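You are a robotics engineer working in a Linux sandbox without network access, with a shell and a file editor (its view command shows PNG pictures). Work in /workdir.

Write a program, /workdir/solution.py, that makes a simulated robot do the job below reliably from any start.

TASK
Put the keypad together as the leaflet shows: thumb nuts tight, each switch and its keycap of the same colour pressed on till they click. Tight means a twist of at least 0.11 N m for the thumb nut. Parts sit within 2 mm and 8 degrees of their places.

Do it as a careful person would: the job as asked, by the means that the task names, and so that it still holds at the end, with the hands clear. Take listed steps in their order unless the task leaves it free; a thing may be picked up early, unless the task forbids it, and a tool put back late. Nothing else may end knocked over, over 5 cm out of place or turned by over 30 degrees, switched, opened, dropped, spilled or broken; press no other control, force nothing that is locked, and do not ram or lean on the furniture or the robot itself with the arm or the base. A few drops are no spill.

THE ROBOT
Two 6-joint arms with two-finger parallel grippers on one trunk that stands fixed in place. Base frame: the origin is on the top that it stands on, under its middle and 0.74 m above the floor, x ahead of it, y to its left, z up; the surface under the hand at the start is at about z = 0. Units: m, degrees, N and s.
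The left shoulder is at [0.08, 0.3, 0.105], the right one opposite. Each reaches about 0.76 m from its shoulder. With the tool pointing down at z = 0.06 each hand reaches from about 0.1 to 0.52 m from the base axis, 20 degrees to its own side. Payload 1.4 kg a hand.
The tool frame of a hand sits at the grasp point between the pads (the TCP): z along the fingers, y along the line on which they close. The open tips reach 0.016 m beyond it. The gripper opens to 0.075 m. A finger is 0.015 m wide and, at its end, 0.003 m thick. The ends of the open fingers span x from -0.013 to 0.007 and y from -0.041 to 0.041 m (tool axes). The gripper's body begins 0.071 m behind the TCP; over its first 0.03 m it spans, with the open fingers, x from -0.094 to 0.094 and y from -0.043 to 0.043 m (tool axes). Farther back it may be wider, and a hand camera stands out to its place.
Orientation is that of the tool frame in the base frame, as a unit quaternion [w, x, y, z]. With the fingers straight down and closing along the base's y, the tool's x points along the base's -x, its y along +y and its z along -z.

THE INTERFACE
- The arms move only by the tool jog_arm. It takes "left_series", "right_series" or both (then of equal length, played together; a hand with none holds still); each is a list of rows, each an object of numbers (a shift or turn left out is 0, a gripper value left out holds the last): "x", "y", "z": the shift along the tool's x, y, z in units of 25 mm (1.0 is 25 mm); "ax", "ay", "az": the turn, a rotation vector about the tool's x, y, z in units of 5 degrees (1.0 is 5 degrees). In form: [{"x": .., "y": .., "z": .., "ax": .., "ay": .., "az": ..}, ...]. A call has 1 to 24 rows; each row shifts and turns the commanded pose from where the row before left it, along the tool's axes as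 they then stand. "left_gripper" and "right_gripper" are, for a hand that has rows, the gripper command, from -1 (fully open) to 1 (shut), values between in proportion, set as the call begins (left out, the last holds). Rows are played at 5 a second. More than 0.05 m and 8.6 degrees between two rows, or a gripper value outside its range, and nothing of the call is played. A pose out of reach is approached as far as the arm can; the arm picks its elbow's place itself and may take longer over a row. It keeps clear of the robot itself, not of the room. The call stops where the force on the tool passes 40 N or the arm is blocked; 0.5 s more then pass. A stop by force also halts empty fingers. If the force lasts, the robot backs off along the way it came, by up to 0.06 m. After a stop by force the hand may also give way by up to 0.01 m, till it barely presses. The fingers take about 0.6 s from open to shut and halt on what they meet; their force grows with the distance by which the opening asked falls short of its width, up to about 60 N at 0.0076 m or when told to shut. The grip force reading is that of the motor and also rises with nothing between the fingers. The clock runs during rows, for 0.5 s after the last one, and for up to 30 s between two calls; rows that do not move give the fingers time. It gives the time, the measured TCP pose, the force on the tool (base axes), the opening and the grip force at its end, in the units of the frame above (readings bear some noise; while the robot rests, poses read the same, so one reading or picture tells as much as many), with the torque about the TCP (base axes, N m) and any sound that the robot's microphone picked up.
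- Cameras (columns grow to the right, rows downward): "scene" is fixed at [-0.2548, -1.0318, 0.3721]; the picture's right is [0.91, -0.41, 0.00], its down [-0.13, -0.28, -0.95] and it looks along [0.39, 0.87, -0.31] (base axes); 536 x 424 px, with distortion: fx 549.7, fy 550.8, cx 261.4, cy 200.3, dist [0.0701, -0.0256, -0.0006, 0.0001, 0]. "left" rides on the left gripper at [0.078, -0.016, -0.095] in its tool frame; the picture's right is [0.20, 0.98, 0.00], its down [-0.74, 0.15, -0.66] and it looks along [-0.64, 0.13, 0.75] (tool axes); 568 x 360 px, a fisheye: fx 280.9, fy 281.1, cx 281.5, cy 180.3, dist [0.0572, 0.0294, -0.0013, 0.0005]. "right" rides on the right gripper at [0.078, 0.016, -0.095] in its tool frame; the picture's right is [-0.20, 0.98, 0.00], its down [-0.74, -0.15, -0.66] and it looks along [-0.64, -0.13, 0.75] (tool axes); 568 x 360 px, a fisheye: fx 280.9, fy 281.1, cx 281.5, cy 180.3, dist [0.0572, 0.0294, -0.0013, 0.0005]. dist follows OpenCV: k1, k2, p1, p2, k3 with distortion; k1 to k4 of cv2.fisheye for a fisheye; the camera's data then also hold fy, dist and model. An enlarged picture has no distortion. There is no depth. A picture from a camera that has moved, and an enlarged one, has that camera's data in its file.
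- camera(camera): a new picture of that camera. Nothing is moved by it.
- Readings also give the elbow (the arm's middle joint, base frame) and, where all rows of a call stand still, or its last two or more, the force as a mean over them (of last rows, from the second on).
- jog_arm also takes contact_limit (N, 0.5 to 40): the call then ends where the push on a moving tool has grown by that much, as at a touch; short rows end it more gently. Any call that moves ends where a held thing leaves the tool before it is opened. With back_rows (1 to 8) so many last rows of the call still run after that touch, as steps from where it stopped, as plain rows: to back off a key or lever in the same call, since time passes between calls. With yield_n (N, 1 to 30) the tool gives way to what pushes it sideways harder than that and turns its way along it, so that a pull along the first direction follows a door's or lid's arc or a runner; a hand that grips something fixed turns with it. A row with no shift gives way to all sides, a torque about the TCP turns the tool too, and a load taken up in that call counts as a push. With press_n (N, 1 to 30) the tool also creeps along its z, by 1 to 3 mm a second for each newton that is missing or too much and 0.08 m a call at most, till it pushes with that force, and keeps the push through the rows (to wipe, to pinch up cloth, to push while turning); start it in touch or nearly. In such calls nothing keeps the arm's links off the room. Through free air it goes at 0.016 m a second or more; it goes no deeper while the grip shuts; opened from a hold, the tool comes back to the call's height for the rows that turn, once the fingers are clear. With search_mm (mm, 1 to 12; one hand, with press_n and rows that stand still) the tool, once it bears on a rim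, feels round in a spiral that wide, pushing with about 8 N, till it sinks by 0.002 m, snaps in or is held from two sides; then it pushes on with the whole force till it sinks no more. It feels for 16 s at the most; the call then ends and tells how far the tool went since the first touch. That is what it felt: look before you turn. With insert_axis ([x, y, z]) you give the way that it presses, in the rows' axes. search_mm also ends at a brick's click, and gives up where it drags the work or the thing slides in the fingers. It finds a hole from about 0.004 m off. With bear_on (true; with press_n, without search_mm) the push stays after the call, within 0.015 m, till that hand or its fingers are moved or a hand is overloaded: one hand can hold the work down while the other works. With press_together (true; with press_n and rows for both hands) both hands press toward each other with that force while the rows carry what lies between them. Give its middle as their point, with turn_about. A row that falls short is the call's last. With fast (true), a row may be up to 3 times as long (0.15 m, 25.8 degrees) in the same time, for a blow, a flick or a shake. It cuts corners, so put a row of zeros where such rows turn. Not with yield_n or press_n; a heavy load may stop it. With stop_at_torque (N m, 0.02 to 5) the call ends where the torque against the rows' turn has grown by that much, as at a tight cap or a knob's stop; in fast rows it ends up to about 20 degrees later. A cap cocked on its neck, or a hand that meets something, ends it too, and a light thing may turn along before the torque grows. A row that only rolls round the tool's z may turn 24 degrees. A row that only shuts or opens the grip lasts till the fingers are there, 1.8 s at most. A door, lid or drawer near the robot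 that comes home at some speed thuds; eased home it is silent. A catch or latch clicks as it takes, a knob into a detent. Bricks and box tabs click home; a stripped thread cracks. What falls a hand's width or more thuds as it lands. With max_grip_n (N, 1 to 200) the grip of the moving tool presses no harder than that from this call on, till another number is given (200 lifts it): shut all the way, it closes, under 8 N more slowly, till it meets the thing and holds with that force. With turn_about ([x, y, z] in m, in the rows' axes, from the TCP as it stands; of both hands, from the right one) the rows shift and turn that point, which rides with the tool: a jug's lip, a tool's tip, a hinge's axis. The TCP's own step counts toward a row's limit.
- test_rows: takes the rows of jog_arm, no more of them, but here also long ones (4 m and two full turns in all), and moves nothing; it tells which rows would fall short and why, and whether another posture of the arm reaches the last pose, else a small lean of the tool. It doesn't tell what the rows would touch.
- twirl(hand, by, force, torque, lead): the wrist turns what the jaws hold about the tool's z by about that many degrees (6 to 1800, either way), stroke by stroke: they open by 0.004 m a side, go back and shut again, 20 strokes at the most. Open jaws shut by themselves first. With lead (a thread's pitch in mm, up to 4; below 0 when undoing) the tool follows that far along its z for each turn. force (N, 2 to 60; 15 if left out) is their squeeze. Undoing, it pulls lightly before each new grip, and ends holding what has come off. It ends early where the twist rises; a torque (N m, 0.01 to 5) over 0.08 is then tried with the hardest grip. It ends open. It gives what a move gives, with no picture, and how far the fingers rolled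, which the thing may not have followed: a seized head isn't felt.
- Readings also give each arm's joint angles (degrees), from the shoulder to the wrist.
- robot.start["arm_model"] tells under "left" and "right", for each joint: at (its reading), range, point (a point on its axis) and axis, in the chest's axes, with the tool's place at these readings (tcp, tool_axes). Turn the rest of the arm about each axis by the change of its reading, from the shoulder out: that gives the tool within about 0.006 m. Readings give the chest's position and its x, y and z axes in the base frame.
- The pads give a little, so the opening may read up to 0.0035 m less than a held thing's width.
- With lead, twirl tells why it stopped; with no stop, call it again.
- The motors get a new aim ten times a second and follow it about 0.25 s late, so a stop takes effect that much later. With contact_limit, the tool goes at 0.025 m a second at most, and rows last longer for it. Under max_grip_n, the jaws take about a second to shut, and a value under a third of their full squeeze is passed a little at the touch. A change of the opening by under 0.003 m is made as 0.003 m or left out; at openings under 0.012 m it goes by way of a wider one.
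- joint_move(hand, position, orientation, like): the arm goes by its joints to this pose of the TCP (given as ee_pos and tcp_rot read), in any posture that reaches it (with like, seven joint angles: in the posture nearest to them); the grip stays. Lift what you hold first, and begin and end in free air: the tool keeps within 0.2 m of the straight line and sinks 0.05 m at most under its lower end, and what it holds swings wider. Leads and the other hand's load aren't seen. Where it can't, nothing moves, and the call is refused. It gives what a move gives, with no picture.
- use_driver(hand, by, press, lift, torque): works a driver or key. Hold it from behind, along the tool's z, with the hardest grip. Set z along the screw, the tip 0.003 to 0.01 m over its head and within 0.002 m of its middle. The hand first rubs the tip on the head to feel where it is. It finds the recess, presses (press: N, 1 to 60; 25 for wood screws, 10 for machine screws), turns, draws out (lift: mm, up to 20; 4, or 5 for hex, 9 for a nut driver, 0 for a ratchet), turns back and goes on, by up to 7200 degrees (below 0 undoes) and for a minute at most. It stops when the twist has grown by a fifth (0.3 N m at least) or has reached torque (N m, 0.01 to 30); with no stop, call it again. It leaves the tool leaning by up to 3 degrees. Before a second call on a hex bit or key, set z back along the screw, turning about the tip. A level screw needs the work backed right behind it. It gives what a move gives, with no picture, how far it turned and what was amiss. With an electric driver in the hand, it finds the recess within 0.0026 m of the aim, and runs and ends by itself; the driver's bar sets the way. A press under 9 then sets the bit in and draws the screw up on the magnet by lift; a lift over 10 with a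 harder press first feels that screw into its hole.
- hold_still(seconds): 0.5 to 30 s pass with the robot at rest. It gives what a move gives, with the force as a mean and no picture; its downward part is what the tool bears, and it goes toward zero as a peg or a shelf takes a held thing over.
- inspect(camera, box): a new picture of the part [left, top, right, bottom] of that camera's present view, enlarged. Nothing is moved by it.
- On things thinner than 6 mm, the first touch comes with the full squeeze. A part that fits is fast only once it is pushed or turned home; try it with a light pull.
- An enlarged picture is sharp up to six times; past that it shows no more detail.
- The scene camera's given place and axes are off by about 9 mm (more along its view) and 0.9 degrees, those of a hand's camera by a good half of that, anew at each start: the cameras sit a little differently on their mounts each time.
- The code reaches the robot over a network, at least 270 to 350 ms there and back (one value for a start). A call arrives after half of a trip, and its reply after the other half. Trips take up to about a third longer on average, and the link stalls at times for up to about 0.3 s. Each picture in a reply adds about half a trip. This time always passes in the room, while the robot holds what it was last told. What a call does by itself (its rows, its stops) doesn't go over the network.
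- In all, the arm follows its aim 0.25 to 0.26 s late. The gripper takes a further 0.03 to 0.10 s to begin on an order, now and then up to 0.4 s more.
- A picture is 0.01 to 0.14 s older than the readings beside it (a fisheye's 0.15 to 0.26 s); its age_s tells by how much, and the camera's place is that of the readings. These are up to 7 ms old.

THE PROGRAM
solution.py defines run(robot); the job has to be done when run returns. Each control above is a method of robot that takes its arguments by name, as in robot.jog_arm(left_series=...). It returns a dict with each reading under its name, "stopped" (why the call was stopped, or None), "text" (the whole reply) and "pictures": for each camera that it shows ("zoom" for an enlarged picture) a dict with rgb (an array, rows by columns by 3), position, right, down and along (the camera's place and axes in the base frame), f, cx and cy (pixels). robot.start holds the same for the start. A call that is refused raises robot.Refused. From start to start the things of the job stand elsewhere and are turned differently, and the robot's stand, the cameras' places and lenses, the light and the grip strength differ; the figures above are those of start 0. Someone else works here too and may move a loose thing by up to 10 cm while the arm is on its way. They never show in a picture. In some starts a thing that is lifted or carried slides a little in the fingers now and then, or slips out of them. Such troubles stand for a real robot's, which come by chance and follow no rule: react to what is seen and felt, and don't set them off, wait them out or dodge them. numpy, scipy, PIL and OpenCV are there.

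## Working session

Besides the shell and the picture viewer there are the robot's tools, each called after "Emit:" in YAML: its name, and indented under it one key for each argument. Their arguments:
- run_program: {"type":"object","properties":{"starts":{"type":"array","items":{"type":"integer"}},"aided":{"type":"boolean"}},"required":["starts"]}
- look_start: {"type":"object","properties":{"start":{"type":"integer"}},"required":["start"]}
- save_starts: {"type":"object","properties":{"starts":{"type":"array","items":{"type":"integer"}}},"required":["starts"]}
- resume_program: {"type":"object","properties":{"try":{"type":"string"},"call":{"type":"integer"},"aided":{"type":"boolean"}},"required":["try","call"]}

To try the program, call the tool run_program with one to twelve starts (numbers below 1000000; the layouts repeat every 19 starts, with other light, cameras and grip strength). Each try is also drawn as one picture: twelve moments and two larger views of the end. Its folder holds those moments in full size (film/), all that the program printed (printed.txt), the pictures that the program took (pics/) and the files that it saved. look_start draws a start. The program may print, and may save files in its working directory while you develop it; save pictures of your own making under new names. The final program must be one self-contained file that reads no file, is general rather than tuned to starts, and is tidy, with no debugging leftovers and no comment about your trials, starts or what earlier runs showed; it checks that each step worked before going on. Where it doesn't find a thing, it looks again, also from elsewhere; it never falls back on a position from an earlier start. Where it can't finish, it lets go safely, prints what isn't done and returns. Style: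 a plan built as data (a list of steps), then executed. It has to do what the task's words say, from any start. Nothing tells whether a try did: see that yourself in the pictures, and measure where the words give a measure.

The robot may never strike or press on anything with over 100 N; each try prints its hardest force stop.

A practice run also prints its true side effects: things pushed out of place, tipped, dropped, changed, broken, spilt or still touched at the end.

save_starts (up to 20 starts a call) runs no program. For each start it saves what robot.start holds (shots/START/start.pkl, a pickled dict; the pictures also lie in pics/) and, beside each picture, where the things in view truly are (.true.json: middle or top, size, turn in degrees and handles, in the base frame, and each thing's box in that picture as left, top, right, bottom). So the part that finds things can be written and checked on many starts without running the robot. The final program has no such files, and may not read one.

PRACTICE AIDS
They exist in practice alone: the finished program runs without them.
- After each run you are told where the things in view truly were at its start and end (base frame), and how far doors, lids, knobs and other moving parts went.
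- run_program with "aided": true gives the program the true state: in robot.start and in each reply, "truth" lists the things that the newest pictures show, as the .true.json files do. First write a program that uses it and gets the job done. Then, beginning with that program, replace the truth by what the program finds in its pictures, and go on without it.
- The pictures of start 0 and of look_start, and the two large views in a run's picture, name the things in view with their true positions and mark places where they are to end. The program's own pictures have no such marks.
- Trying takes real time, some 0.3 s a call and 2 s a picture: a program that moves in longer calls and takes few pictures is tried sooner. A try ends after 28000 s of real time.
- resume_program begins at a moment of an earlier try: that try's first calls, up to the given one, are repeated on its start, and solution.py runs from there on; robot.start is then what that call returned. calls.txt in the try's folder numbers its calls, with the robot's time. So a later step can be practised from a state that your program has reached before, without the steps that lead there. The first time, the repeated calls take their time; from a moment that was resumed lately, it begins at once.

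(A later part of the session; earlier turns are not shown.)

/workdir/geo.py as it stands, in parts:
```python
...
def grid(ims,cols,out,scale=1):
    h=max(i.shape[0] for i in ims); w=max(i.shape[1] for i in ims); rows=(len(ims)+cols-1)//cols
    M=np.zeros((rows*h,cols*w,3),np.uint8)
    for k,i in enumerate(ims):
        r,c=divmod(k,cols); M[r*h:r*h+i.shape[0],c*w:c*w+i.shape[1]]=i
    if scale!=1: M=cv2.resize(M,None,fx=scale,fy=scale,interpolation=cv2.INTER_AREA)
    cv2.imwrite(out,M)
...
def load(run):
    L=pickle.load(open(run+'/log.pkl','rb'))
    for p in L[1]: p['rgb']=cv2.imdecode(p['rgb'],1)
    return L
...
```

View /workdir/v/a.png

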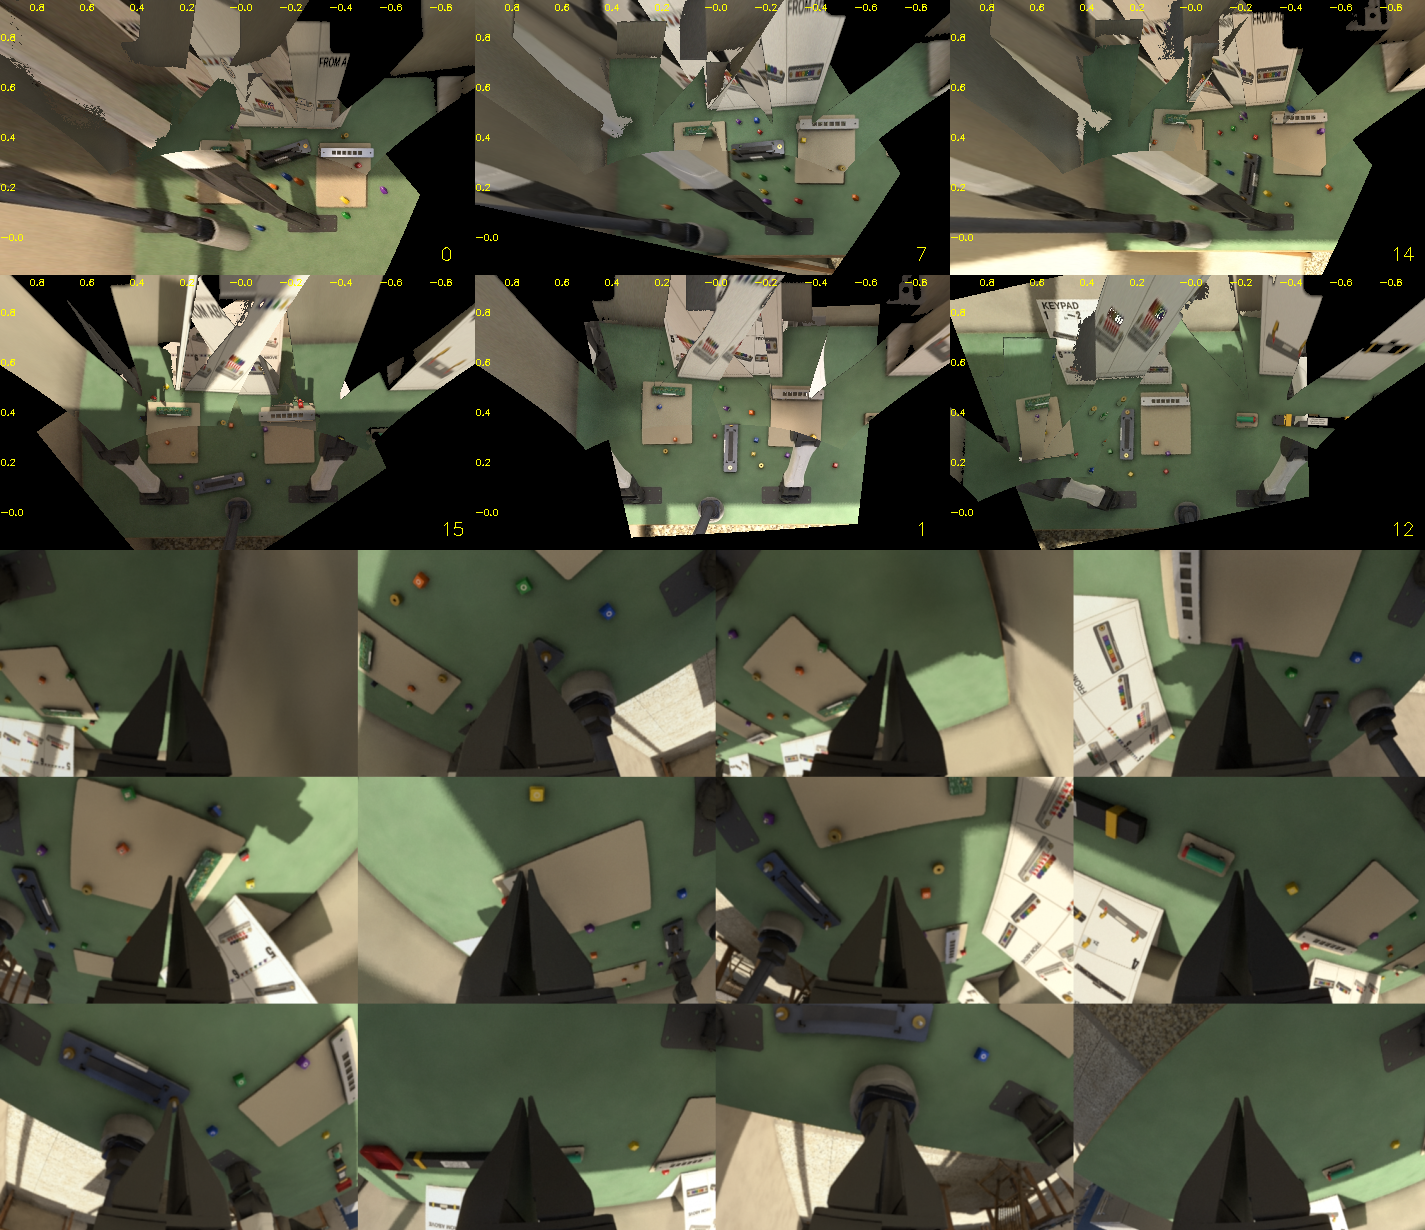

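```bash
cd /workdir; python3 - <<'EOF'
from geo import *
ims=[]
for s in (2,4,5,12,15):
    L=[p for p in load(f'runs/008_start{s}')[1] if 'thing' in p and p['thing']['size'][0]<0.03]
    L.sort(key=lambda p:p['tag'])
    for p in L:
        im=cv2.resize(p['rgb'][:,:,::-1],(142,142),interpolation=cv2.INTER_AREA)
        cv2.putText(im,f"{s} {p['tag']}",(2,9),0,0.33,(0,255,255)); ims.append(im)
print(len(ims))
grid(ims,13,'v/a.png')
EOF
```

```text
117
```

View /workdir/v/a.png

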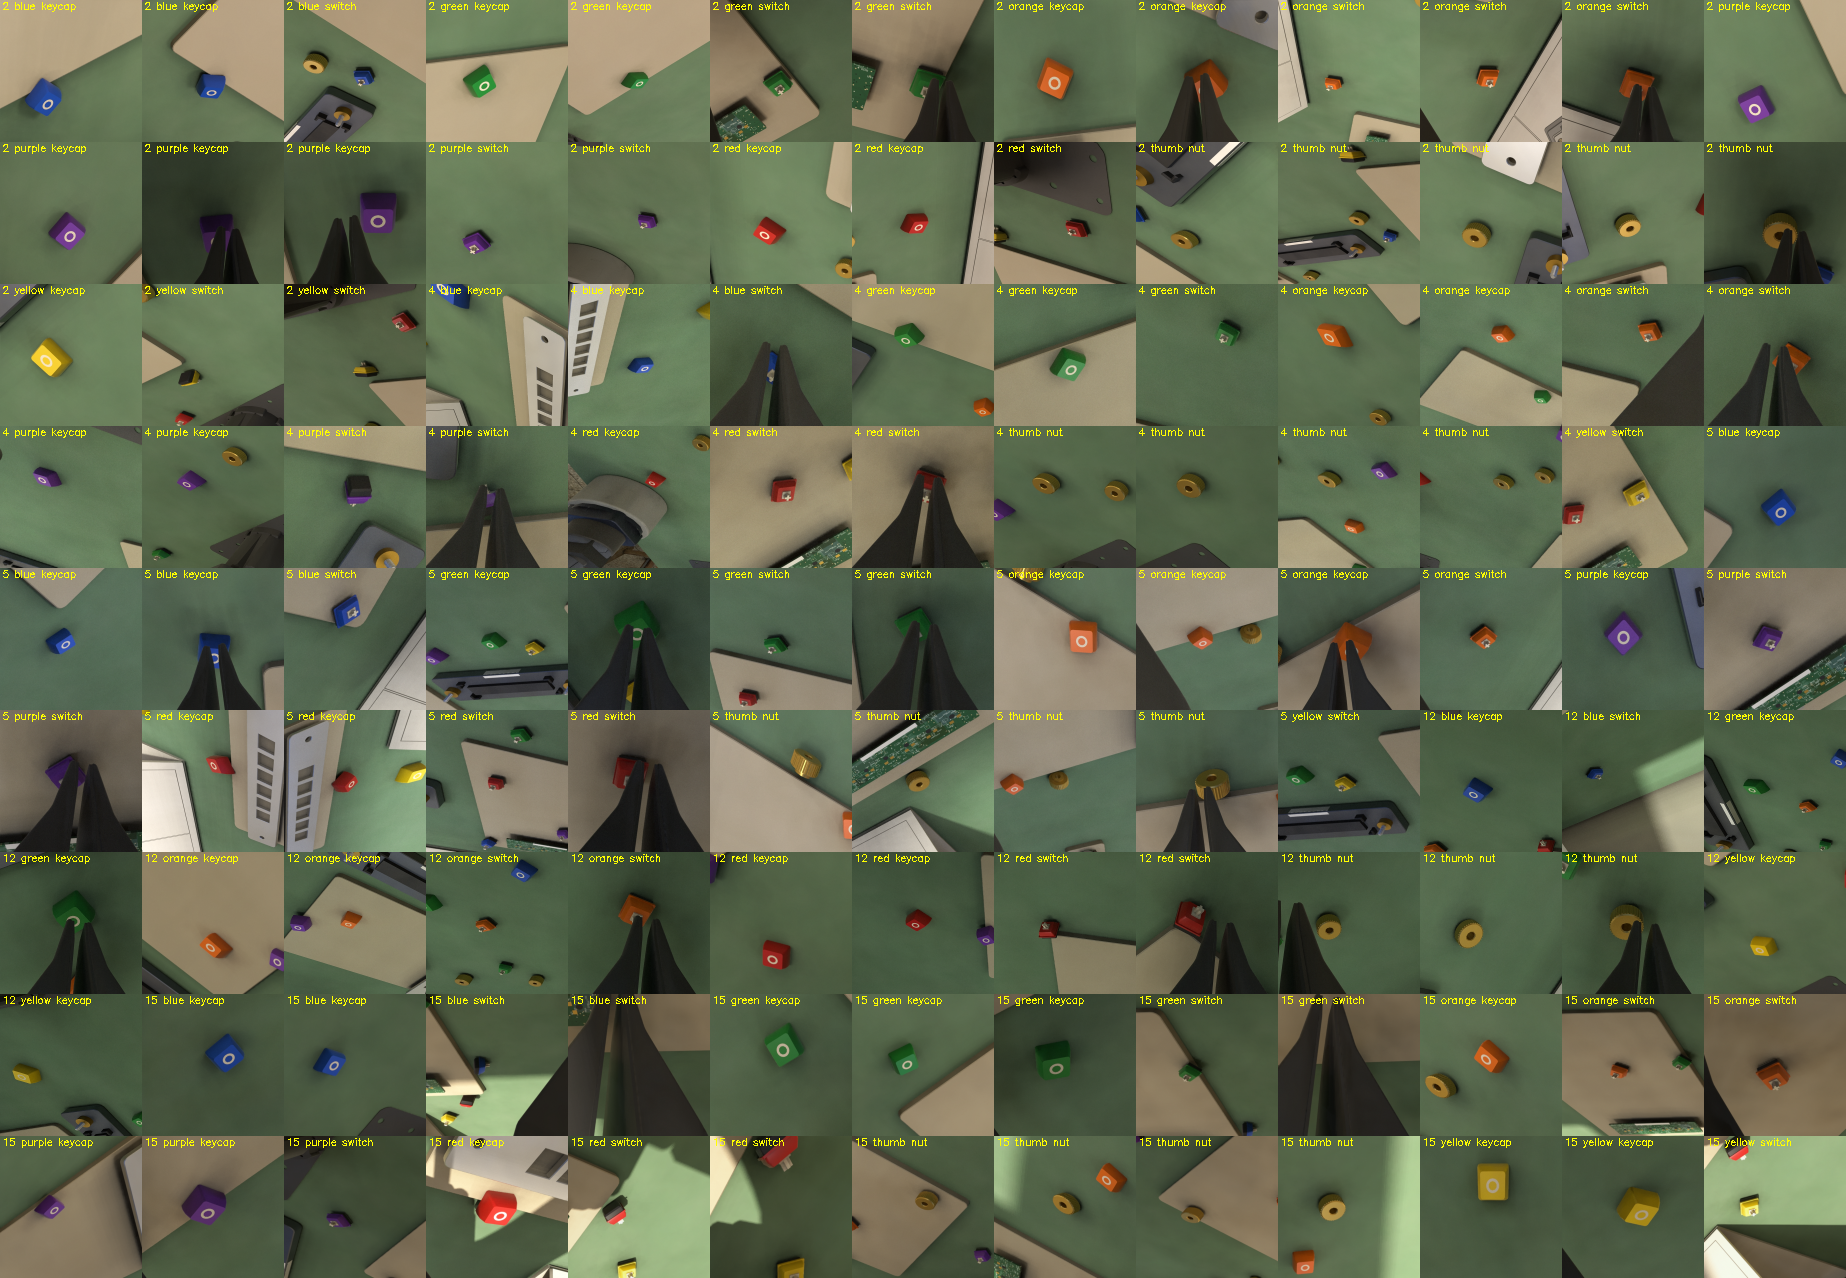

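```bash
cd /workdir; ls -la; ls src runs v | head -100; cat src/a_geom.py src/b_shapes.py
```

```text
total 80
drwxr-xr-x  9 agent agent 4096 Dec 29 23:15 .
drwxr-xr-x 22 root  root  4096 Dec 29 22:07 ..
drwxr-xr-x  2 agent agent 4096 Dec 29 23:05 __pycache__
-rw-r--r--  1 agent agent 4371 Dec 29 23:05 dev.py
-rw-r--r--  1 agent agent 3682 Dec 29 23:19 geo.py
-rw-r--r--  1 agent agent 2192 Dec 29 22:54 kin.py
-rw-r--r--  1 agent agent  741 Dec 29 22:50 mont.py
-rw-r--r--  1 agent agent 1033 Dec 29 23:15 o1.txt
-rw-r--r--  1 agent agent 1326 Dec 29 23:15 o2.txt
drwxr-xr-x  2 agent agent 4096 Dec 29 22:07 pics
-rw-r--r--  1 agent agent 1225 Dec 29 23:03 rect.py
drwxr-xr-x 14 agent agent 4096 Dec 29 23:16 runs
drwxr-xr-x 21 agent agent 4096 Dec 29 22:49 shots
-rw-r--r--  1 agent agent 3933 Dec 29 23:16 solution.py
drwxr-xr-x  2 agent agent 4096 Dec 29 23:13 src
drwxr-xr-x  3 agent agent 4096 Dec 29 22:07 start0
-rw-r--r--  1 agent agent  904 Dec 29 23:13 t1.py
-rw-r--r--  1 agent agent 3330 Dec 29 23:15 t2.py
drwxr-xr-x  2 agent agent 4096 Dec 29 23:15 v
runs:
002_start12
003_start13
004_start13
005_start13
006_start8
007_start8
008_start10
008_start12
008_start15
008_start2
008_start4
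008_start5

src:
a_geom.py
b_shapes.py
c_fit.py

v:
a.png
b.png
c.png
cap.png
switch.png
import itertools
from dataclasses import dataclass, field

import cv2
import numpy as np
from scipy.optimize import least_squares
from scipy.spatial import ConvexHull
from scipy.spatial.transform import Rotation

MM = 0.001
DEG = np.pi / 180
X, Y, Z = np.eye(3)


# ---------------------------------------------------------------- geometry

def rot(vector):
    """Rotation matrix of a rotation vector."""
    return cv2.Rodrigues(np.asarray(vector, float))[0]


def rotvec(matrix):
    return Rotation.from_matrix(matrix).as_rotvec()


def pose(R=None, p=(0, 0, 0)):
    T = np.eye(4)
    if R is not None:
        T[:3, :3] = R
    T[:3, 3] = p
    return T


def shift(x=0.0, y=0.0, z=0.0):
    return pose(p=(x, y, z))


def turn(axis, degrees):
    return pose(rot(np.asarray(axis, float) * degrees * DEG))


def inv(T):
    return pose(T[:3, :3].T, -T[:3, :3].T @ T[:3, 3])


def apply(T, points):
    return np.asarray(points, float) @ T[:3, :3].T + T[:3, 3]


def unit(v):
    v = np.asarray(v, float)
    return v / np.maximum(np.linalg.norm(v, axis=-1, keepdims=True), 1e-12)


def norm(v):
    return float(np.linalg.norm(v))


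def angle(a, b):
    """Angle between two directions, in degrees."""
    return float(np.arccos(np.clip(unit(a) @ unit(b), -1, 1)) / DEG)


def heading(v):
    return float(np.arctan2(v[1], v[0]) / DEG)


def wrap(degrees, period=360.0):
    return (degrees + period / 2) % period - period / 2


def swing(a, b):
    """The shortest rotation that takes direction a to direction b."""
    axis = np.cross(unit(a), unit(b))
    if norm(axis) < 1e-9:
        axis = np.cross(a, X if abs(unit(a)[0]) < 0.9 else Y)
    return rot(unit(axis) * angle(a, b) * DEG)


def gap(A, B):
    """Distance (m) and angle (degrees) between two poses."""
    return norm(A[:3, 3] - B[:3, 3]), norm(rotvec(A[:3, :3].T @ B[:3, :3])) / DEG


def blend(A, B, share):
    w = rotvec(A[:3, :3].T @ B[:3, :3])
    return pose(A[:3, :3] @ rot(w * share), A[:3, 3] + share * (B[:3, 3] - A[:3, 3]))


def raised(T, dz):
    return shift(z=dz) @ T


def at_height(T, z):
    return raised(T, z - T[2, 3])


# ---------------------------------------------------------------- shapes of the parts

class Shape:
    """Convex solids and painted lines (given in mm), with points sampled along their edges."""

    def __init__(self, step):
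        self.step, self.solids, self.rows = step, [], []

    def _sample(self, a, b, n1, n2, out, smooth, cue, weight):
        length = norm(b - a)
        count = max(1, round(length / self.step))
        for share in (np.arange(count) + 0.5) / count:
            self.rows.append(((a + share * (b - a)) * MM, unit(b - a), n1, n2, out, smooth, cue,
                              weight * min(1.0, length / count / self.step)))

    def solid(self, corners, cue="", weight=1.0, edges=True):
        """A convex body. cue tells what its outline is known by; weight 0 only hides things."""
        corners = np.asarray(corners, float)
        hull = ConvexHull(corners)
        planes = np.unique(hull.equations.round(5), axis=0)
        self.solids.append((planes[:, :3], -planes[:, 3] * MM, corners[hull.vertices] * MM, cue))
        for i, neighbours in enumerate(hull.neighbors if weight else []):
            for j in neighbours[neighbours > i]:
                n1, n2 = hull.equations[i, :3], hull.equations[j, :3]
                if n1 @ n2 < 0.99995:
                    a, b = corners[np.intersect1d(hull.simplices[i], hull.simplices[j])[:2]]
                    smooth = n1 @ n2 > 0.8 or not edges
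                    self._sample(a, b, n1, n2, unit(n1 + n2), smooth, cue, weight)
        return self

    def paint(self, outline, z, cue="", weight=1.0, facing=Z):
        """A closed line in a level face, anticlockwise."""
        points = np.c_[outline, np.full(len(outline), z)]
        for a, b in zip(points, np.roll(points, -1, 0)):
            self._sample(a, b, facing, facing, unit(np.cross(b - a, Z)), False, cue, weight)
        return self

    def done(self):
        (self.points, self.tangents, self.n1, self.n2, self.out, self.smooth, self.cue,
         self.weight) = (np.array(column) for column in zip(*self.rows))
        self.painted = np.all(self.n1 == self.n2, axis=1)
        self.corners = np.vstack([solid[2] for solid in self.solids])
        self.middle = (self.corners.min(0) + self.corners.max(0)) / 2
        return self

    def hull(self, cue=None):
        corners = np.vstack([s[2] for s in self.solids if cue in (None, s[3])])
        return corners[ConvexHull(corners).vertices]

    def hides(self, eye, points):
        """Which of the points lie behind one of the solids, seen from the eye (own frame)."""
        hidden = np.zeros(len(points), bool)
        rays = eye - points
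        for normals, offsets, _, _ in self.solids:
            outside = points @ normals.T - offsets + 0.06 * MM
            closing = rays @ normals.T
            with np.errstate(divide="ignore", invalid="ignore"):
                t = -outside / closing
            enter = np.where(closing < 0, t, 0).max(1).clip(0)
            leave = np.where(closing > 0, t, 1).min(1).clip(None, 1)
            hidden |= (enter < leave) & ~((closing == 0) & (outside > 0)).any(1)
        return hidden


def oblong(length, width, radius=0.0, at=(0, 0), arcs=4):
    """Outline of a rectangle with rounded corners."""
    points = []
    for k, sign in enumerate(((1, 1), (-1, 1), (-1, -1), (1, -1))):
        centre = np.multiply(sign, (length / 2 - radius, width / 2 - radius)) + at
        for a in (k + np.linspace(0, 1, arcs if radius else 1)) * np.pi / 2:
            points.append(centre + radius * np.array([np.cos(a), np.sin(a)]))
    return np.array(points)


def circle(diameter, at=(0, 0), sides=24):
    a = np.arange(sides) * 2 * np.pi / sides
    return np.c_[np.cos(a), np.sin(a)] * diameter / 2 + at


def loft(*levels):
    """Corners of a body given as (height, outline) levels."""
    return np.vstack([np.c_[outline, np.full(len(outline), z)] for z, outline in levels])


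def prism(outline, bottom, top):
    return loft((bottom, outline), (top, outline))
```

```bash
cd /workdir; cat src/c_fit.py; cat geo.py
```

```text
# ---------------------------------------------------------------- pictures and pose fitting

class View:
    """A picture with its lens and the camera's pose (eye) in the base frame."""

    def __init__(self, picture, eye):
        self.rgb = np.ascontiguousarray(picture["rgb"]) if "rgb" in picture else None
        self.eye = eye
        self.f = np.array([picture["f"], picture.get("fy", picture["f"])])
        self.c = np.array([picture["cx"], picture["cy"]])
        self.lens = picture.get("model") if "dist" in picture else None
        self.dist = np.asarray(picture.get("dist", ()), float)
        self.cues, self._channels = {}, {}

    @property
    def size(self):
        return np.array(self.rgb.shape[1::-1])

    def project(self, points):
        """Pixels of points of the base frame."""
        P = apply(inv(self.eye), points)
        if self.lens == "fisheye":
            r = np.hypot(P[..., 0], P[..., 1]) + 1e-12
            a = np.arctan2(r, P[..., 2])
            bent = a * np.polyval(np.r_[self.dist[::-1], 1], np.minimum(a, 1.5) ** 2)
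            return P[..., :2] * (bent / r)[..., None] * self.f + self.c
        flat = P[..., :2] / np.maximum(P[..., 2:], 1e-3)
        if self.lens:
            r2 = np.minimum((flat ** 2).sum(-1, keepdims=True), 1.0)
            flat = flat * (1 + self.dist[0] * r2 + self.dist[1] * r2 ** 2)
        return flat * self.f + self.c

    def rays(self, pixels):
        """Directions, in the base frame, in which these pixels look."""
        flat = ((np.asarray(pixels, float) - self.c) / self.f).reshape(-1, 1, 2)
        if self.lens:
            lens = cv2.fisheye if self.lens == "fisheye" else cv2
            flat = lens.undistortPoints(flat, np.eye(3), self.dist)
        rays = unit(np.c_[flat.reshape(-1, 2), np.ones(len(flat))]) @ self.eye[:3, :3].T
        return rays.reshape(np.shape(pixels)[:-1] + (3,))

    def on_level(self, pixels, z):
        """Where the rays of these pixels meet the level z."""
        rays = self.rays(pixels)
        reach = (z - self.eye[2, 3]) / np.minimum(rays[..., 2:], -1e-3)
        return self.eye[:3, 3] + rays * reach

    def inside(self, pixels, margin=0):
        return np.all((pixels >= margin) & (pixels <= self.size - 1 - margin), axis=-1)

    def scale(self, point):
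        """Pixels per metre at a point."""
        return self.f[0] / max(apply(inv(self.eye), point)[2], 0.01)

    def channels(self, blur):
        """Brightness, two colour differences and the cue pictures, smoothed."""
        key = blur, tuple(map(id, self.cues.values()))
        if key not in self._channels:
            r, g, b = self.rgb.astype(np.float32).transpose(2, 0, 1)
            layers = [(r + g + b) / 3, 0.8 * (r - g), 0.7 * ((r + g) / 2 - b), *self.cues.values()]
            self._channels[key] = [cv2.GaussianBlur(np.float32(a), (0, 0), blur) for a in layers]
        return self._channels[key]


@dataclass
class Fit:
    """A fitted pose, the share of its visible edges that were found, and its uncertainty."""
    T: np.ndarray
    score: float = 0.0
    seen: float = 0.0
    cov: np.ndarray = field(default_factory=lambda: np.eye(6))


def visible_edges(view, shape, T, hiders):
    """Indices of the shape's edge points that show in the view, and which of them are outline."""
    eye = apply(inv(T), view.eye[:3, 3])
    toward = unit(eye - shape.points)
    f1, f2 = (toward * shape.n1).sum(1), (toward * shape.n2).sum(1)
    outline = (f1 > 0) != (f2 > 0)
    shown = outline | (~shape.smooth & (f1 > 0.05) & (f2 > 0.05))
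    shown &= np.abs((toward * shape.tangents).sum(1)) < 0.97
    index = np.flatnonzero(shown & view.inside(view.project(apply(T, shape.points)), 4))
    index = index[~shape.hides(eye, shape.points[index])]
    for other, where in hiders:
        back = inv(where)
        index = index[~other.hides(apply(back, view.eye[:3, 3]), apply(back @ T, shape.points[index]))]
    return index, outline[index] | shape.painted[index]


def edge_profiles(view, shape, T, index, outline, reach, use_cues):
    """Edge strength across each edge point: its pixel, the normal, the offsets and the strengths."""
    P = apply(T, shape.points[index])
    pixel = view.project(P)
    along = unit(view.project(P + 1e-4 * shape.tangents[index] @ T[:3, :3].T) - pixel)
    across = along[:, ::-1] * (1, -1)
    outward = view.project(P + 1e-4 * shape.out[index] @ T[:3, :3].T) - pixel
    across *= np.where((across * outward).sum(1) < 0, -1, 1)[:, None]
    stride = 1.0 if reach <= 12 else 2.0 if reach <= 30 else 3.0
    offsets = np.arange(-np.ceil(reach / stride) - 2, np.ceil(reach / stride) + 3) * stride
    grid = pixel[:, None] + offsets[None, :, None] * across[:, None]
    grids = [np.float32(grid + k * 1.5 * stride * along[:, None]) for k in (-1, 0, 1)]
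    layers = view.channels(0.8 * stride)[:None if use_cues else 3]
    values = np.array([sum(cv2.remap(a, g, None, cv2.INTER_LINEAR, borderMode=cv2.BORDER_REPLICATE)
                           for g in grids) / 3 for a in layers])
    drop = values[:, :, :-2] - values[:, :, 2:]
    level = values[0].mean(1, keepdims=True) + 25
    strength = np.sqrt((drop[:3] ** 2).sum(0)) / level
    cue = np.where(outline, shape.cue[index], "")
    for name, sign in (("light", 1), ("dark", -1)):
        strength[cue == name] *= sign * drop[0][cue == name] > 0
    for name, fall in zip(view.cues if use_cues else (), drop[3:]):
        strength[cue == name] = 0.6 * fall[cue == name].clip(0)
    return pixel, across, offsets[1:-1], strength


def edge_peaks(offsets, strength):
    """Local maxima of the profiles: their places to a fraction of a pixel and their weights."""
    left, middle, right = strength[:, :-2], strength[:, 1:-1], strength[:, 2:]
    peak = (middle >= left) & (middle > right) & (middle > 0.02)
    fraction = 0.5 * (left - right) / np.minimum(left - 2 * middle + right, -1e-9)
    place = offsets[1:-1] + (offsets[1] - offsets[0]) * fraction.clip(-0.5, 0.5)
    return place, np.where(peak, middle ** 2 / (middle ** 2 + 0.06 ** 2), 0)


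def fit_shape(views, shape, T, reaches, hiders=(), prior=None):
    """Draw the shape onto the edges in the views, searching so far (mm) round by round.

    prior is (pose, spreads of x, y, z in m, spreads of the turns about them in degrees).
    """
    T0, spread_p, spread_r = prior or (T, (0.03,) * 3, (30,) * 3)
    stiffness = np.diag(1 / np.r_[spread_p, np.multiply(spread_r, DEG)] ** 2)
    result = Fit(T)
    for reach_mm in reaches:
        found = []
        for view in views:
            index, outline = visible_edges(view, shape, T, hiders)
            if len(index):
                scale = view.scale(apply(T, shape.points[index].mean(0)))
                reach = float(np.clip(reach_mm * MM * scale, 2.5, 75))
                pixel, across, *profiles = edge_profiles(view, shape, T, index, outline, reach, reach > 5)
                found.append((view, index, reach, pixel, across, *edge_peaks(*profiles)))
        if not found:
            return Fit(T)
        for sharpness in (0.6, 0.45, 0.33, 0.25):
            centre = apply(T, shape.middle)
            H, hits, total = stiffness.copy(), 0.0, 0.0
            g = stiffness @ np.r_[apply(T0, shape.middle) - centre, rotvec(T0[:3, :3] @ T[:3, :3].T)]
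            for view, index, reach, pixel, across, place, merit in found:
                P = apply(T, shape.points[index])
                miss = place - ((view.project(P) - pixel) * across).sum(1)[:, None]
                width = max(reach * sharpness, 0.8)
                best = np.arange(len(P)), (merit * np.exp(-0.5 * (miss / (1.5 * width)) ** 2)).argmax(1)
                miss, weight = miss[best], shape.weight[index]
                pull = weight * merit[best] / (1 + (miss / width) ** 2) ** 2 / max(width, 1.5) ** 2
                C = apply(inv(view.eye), P)
                grad = across * view.f / C[:, 2:]
                grad = np.c_[grad, -(grad * C[:, :2]).sum(1) / C[:, 2]] @ view.eye[:3, :3].T
                J = np.c_[grad, np.cross(P - centre, grad)]
                H += J.T @ (J * pull[:, None])
                g += J.T @ (pull * miss)
                hits += weight @ (merit[best] * np.exp(-0.5 * (miss / 1.5) ** 2))
                total += weight.sum()
            step = np.linalg.solve(H, g)
            T = pose(p=centre + step[:3]) @ pose(rot(step[3:])) @ pose(p=-centre) @ T
        result = Fit(T, hits / total, total, np.linalg.inv(H))
    return result
import pickle,glob
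for f in ['a_geom','b_shapes','c_fit']: exec(open(f'/workdir/src/{f}.py').read())
def eye_of(p): 
    U,_,V=np.linalg.svd(np.array([p['right'],p['down'],p['along']]).T); return pose(U@V,p['position'])
def draw(view,shape,T,hiders=(),im=None,col=(0,255,255),s=1):
    if im is None:
        im=view.rgb[:,:,::-1].copy(); im=cv2.resize(np.uint8(255*(im/255.)**0.7),None,fx=s,fy=s,interpolation=cv2.INTER_CUBIC)
    i,o=visible_edges(view,shape,T,hiders)
    for u in view.project(apply(T,shape.points[i])):
        u=(u+0.5)*s-0.5; cv2.circle(im,(int(round(u[0]*16)),int(round(u[1]*16))),10,col,-1,cv2.LINE_AA,4)
    return im
def grid(ims,cols,out,scale=1):
    h=max(i.shape[0] for i in ims); w=max(i.shape[1] for i in ims); rows=(len(ims)+cols-1)//cols
    M=np.zeros((rows*h,cols*w,3),np.uint8)
    for k,i in enumerate(ims):
        r,c=divmod(k,cols); M[r*h:r*h+i.shape[0],c*w:c*w+i.shape[1]]=i
    if scale!=1: M=cv2.resize(M,None,fx=scale,fy=scale,interpolation=cv2.INTER_AREA)
    cv2.imwrite(out,M)
def crop(im,u,half,s=1):
    u=np.int32(np.array(u)*s); h=int(half*s); p=cv2.copyMakeBorder(im,h,h,h,h,cv2.BORDER_CONSTANT)
    u=np.clip(u,0,np.array(im.shape[1::-1])); return p[u[1]:u[1]+2*h,u[0]:u[0]+2*h]
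def mk_switch(b0=13.0,b1=13.8,bz=1.0,fz0=4.5,fz1=5.4,fw=15.6,h0=14.2,h1=14.0,hz=8,h2=11.0,tz=11.5,sw=5.5,sz=12.3,cw=4.1,ct=1.3,top=16,r=1.0,fr=0.6):
    s=Shape(0.6)
    s.solid(loft((0,oblong(b0,b0,0.8)),(bz,oblong(b1,b1,0.8)),(fz0,oblong(b1,b1,0.8))),'dark',0.4)
    s.solid(prism(oblong(fw,fw,fr),fz0,fz1),'tint')
    s.solid(loft((fz1,oblong(h0,h0,r)),(hz,oblong(h1,h1,r)),(tz,oblong(h2,h2,r))),'tint')
    s.solid(prism(oblong(sw,sw),tz,sz),'pale')
    s.solid(prism(oblong(cw,ct),sz,top),'pale'); s.solid(prism(oblong(ct,cw),sz,top),'pale')
    return s.done()
def mk_cap(w0=18,w1=17,z1=5,w2=14,top=12,r0=1.5,r2=1.5,do=7.2,di=4.6):
    s=Shape(0.6)
    s.solid(loft((0,oblong(w0,w0,r0)),(z1,oblong(w1,w1,r0)),(top,oblong(w2,w2,r2))),'tint')
    s.paint(circle(do),top,'pale'); s.paint(circle(di)[::-1],top,'pale')
    return s.done()
def mk_nut(dc=11,zc=3,d=18,ch=0.6,top=12,dh=5.2,dh2=6.2):
    s=Shape(0.6)
    s.solid(prism(circle(dc,sides=32),0,zc),'tint')
    s.solid(loft((zc,circle(d,sides=40)),(top-ch,circle(d,sides=40)),(top,circle(d-2*ch,sides=40))),'tint')
    s.paint(circle(dh),top-0.4); s.paint(circle(dh2),0,facing=-Z)
    return s.done()
def mk_case(L=204,W=54,r=6,h=10,sx=86,bd=16.5,bz=16,sd=5,top=30,fl=116,fw=18,fz=13,gx=66.5,gy=18.3,gt=3,gl=10,gz=15,st=22.5,ch=0.7):
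    s=Shape(1.5)
    s.solid(loft((0,oblong(L,W,r)),(h-ch,oblong(L,W,r)),(h,oblong(L-2*ch,W-2*ch,r))),weight=0.5)
    s.solid(prism(oblong(fl,fw),h,fz),weight=0.5)
    for e in (-1,1):
        s.solid(prism(circle(bd,(e*sx,0)),h,bz),'brass',2)
        s.solid(loft((bz,circle(sd,(e*sx,0),16)),(top-0.6,circle(sd,(e*sx,0),16)),(top,circle(sd-1.2,(e*sx,0),16))),weight=1.5)
        for k in (-1,1):
            s.solid(prism(oblong(gl,gt,at=(e*(gx-gl/2),k*(gy-gt/2))),h,gz),weight=0.5)
            s.solid(prism(oblong(gt,gl-0.5,at=(e*(gx-gt/2),k*(gy-(gl-0.5)/2))),h,gz),weight=0.5)
    s.paint(oblong(50,W/2-st,at=(0,-(W/2+st)/2)),h+0.1,'light',2)
    return s.done()
def load(run):
    L=pickle.load(open(run+'/log.pkl','rb'))
    for p in L[1]: p['rgb']=cv2.imdecode(p['rgb'],1)
    return L
def topdown(v,res=0.004,x=(-0.15,0.95),y=(-0.95,0.95)):
    gx,gy=np.meshgrid(np.arange(x[1],x[0],-res),np.arange(y[1],y[0],-res),indexing='ij')
    P=np.stack([gx,gy,0*gx],-1); u=v.project(P); ok=v.inside(u)&(apply(inv(v.eye),P)[...,2]>0.02)
    return cv2.remap(v.rgb,np.float32(u),None,cv2.INTER_LINEAR)*ok[...,None],ok,np.linalg.norm(P-v.eye[:3,3],axis=-1)
```

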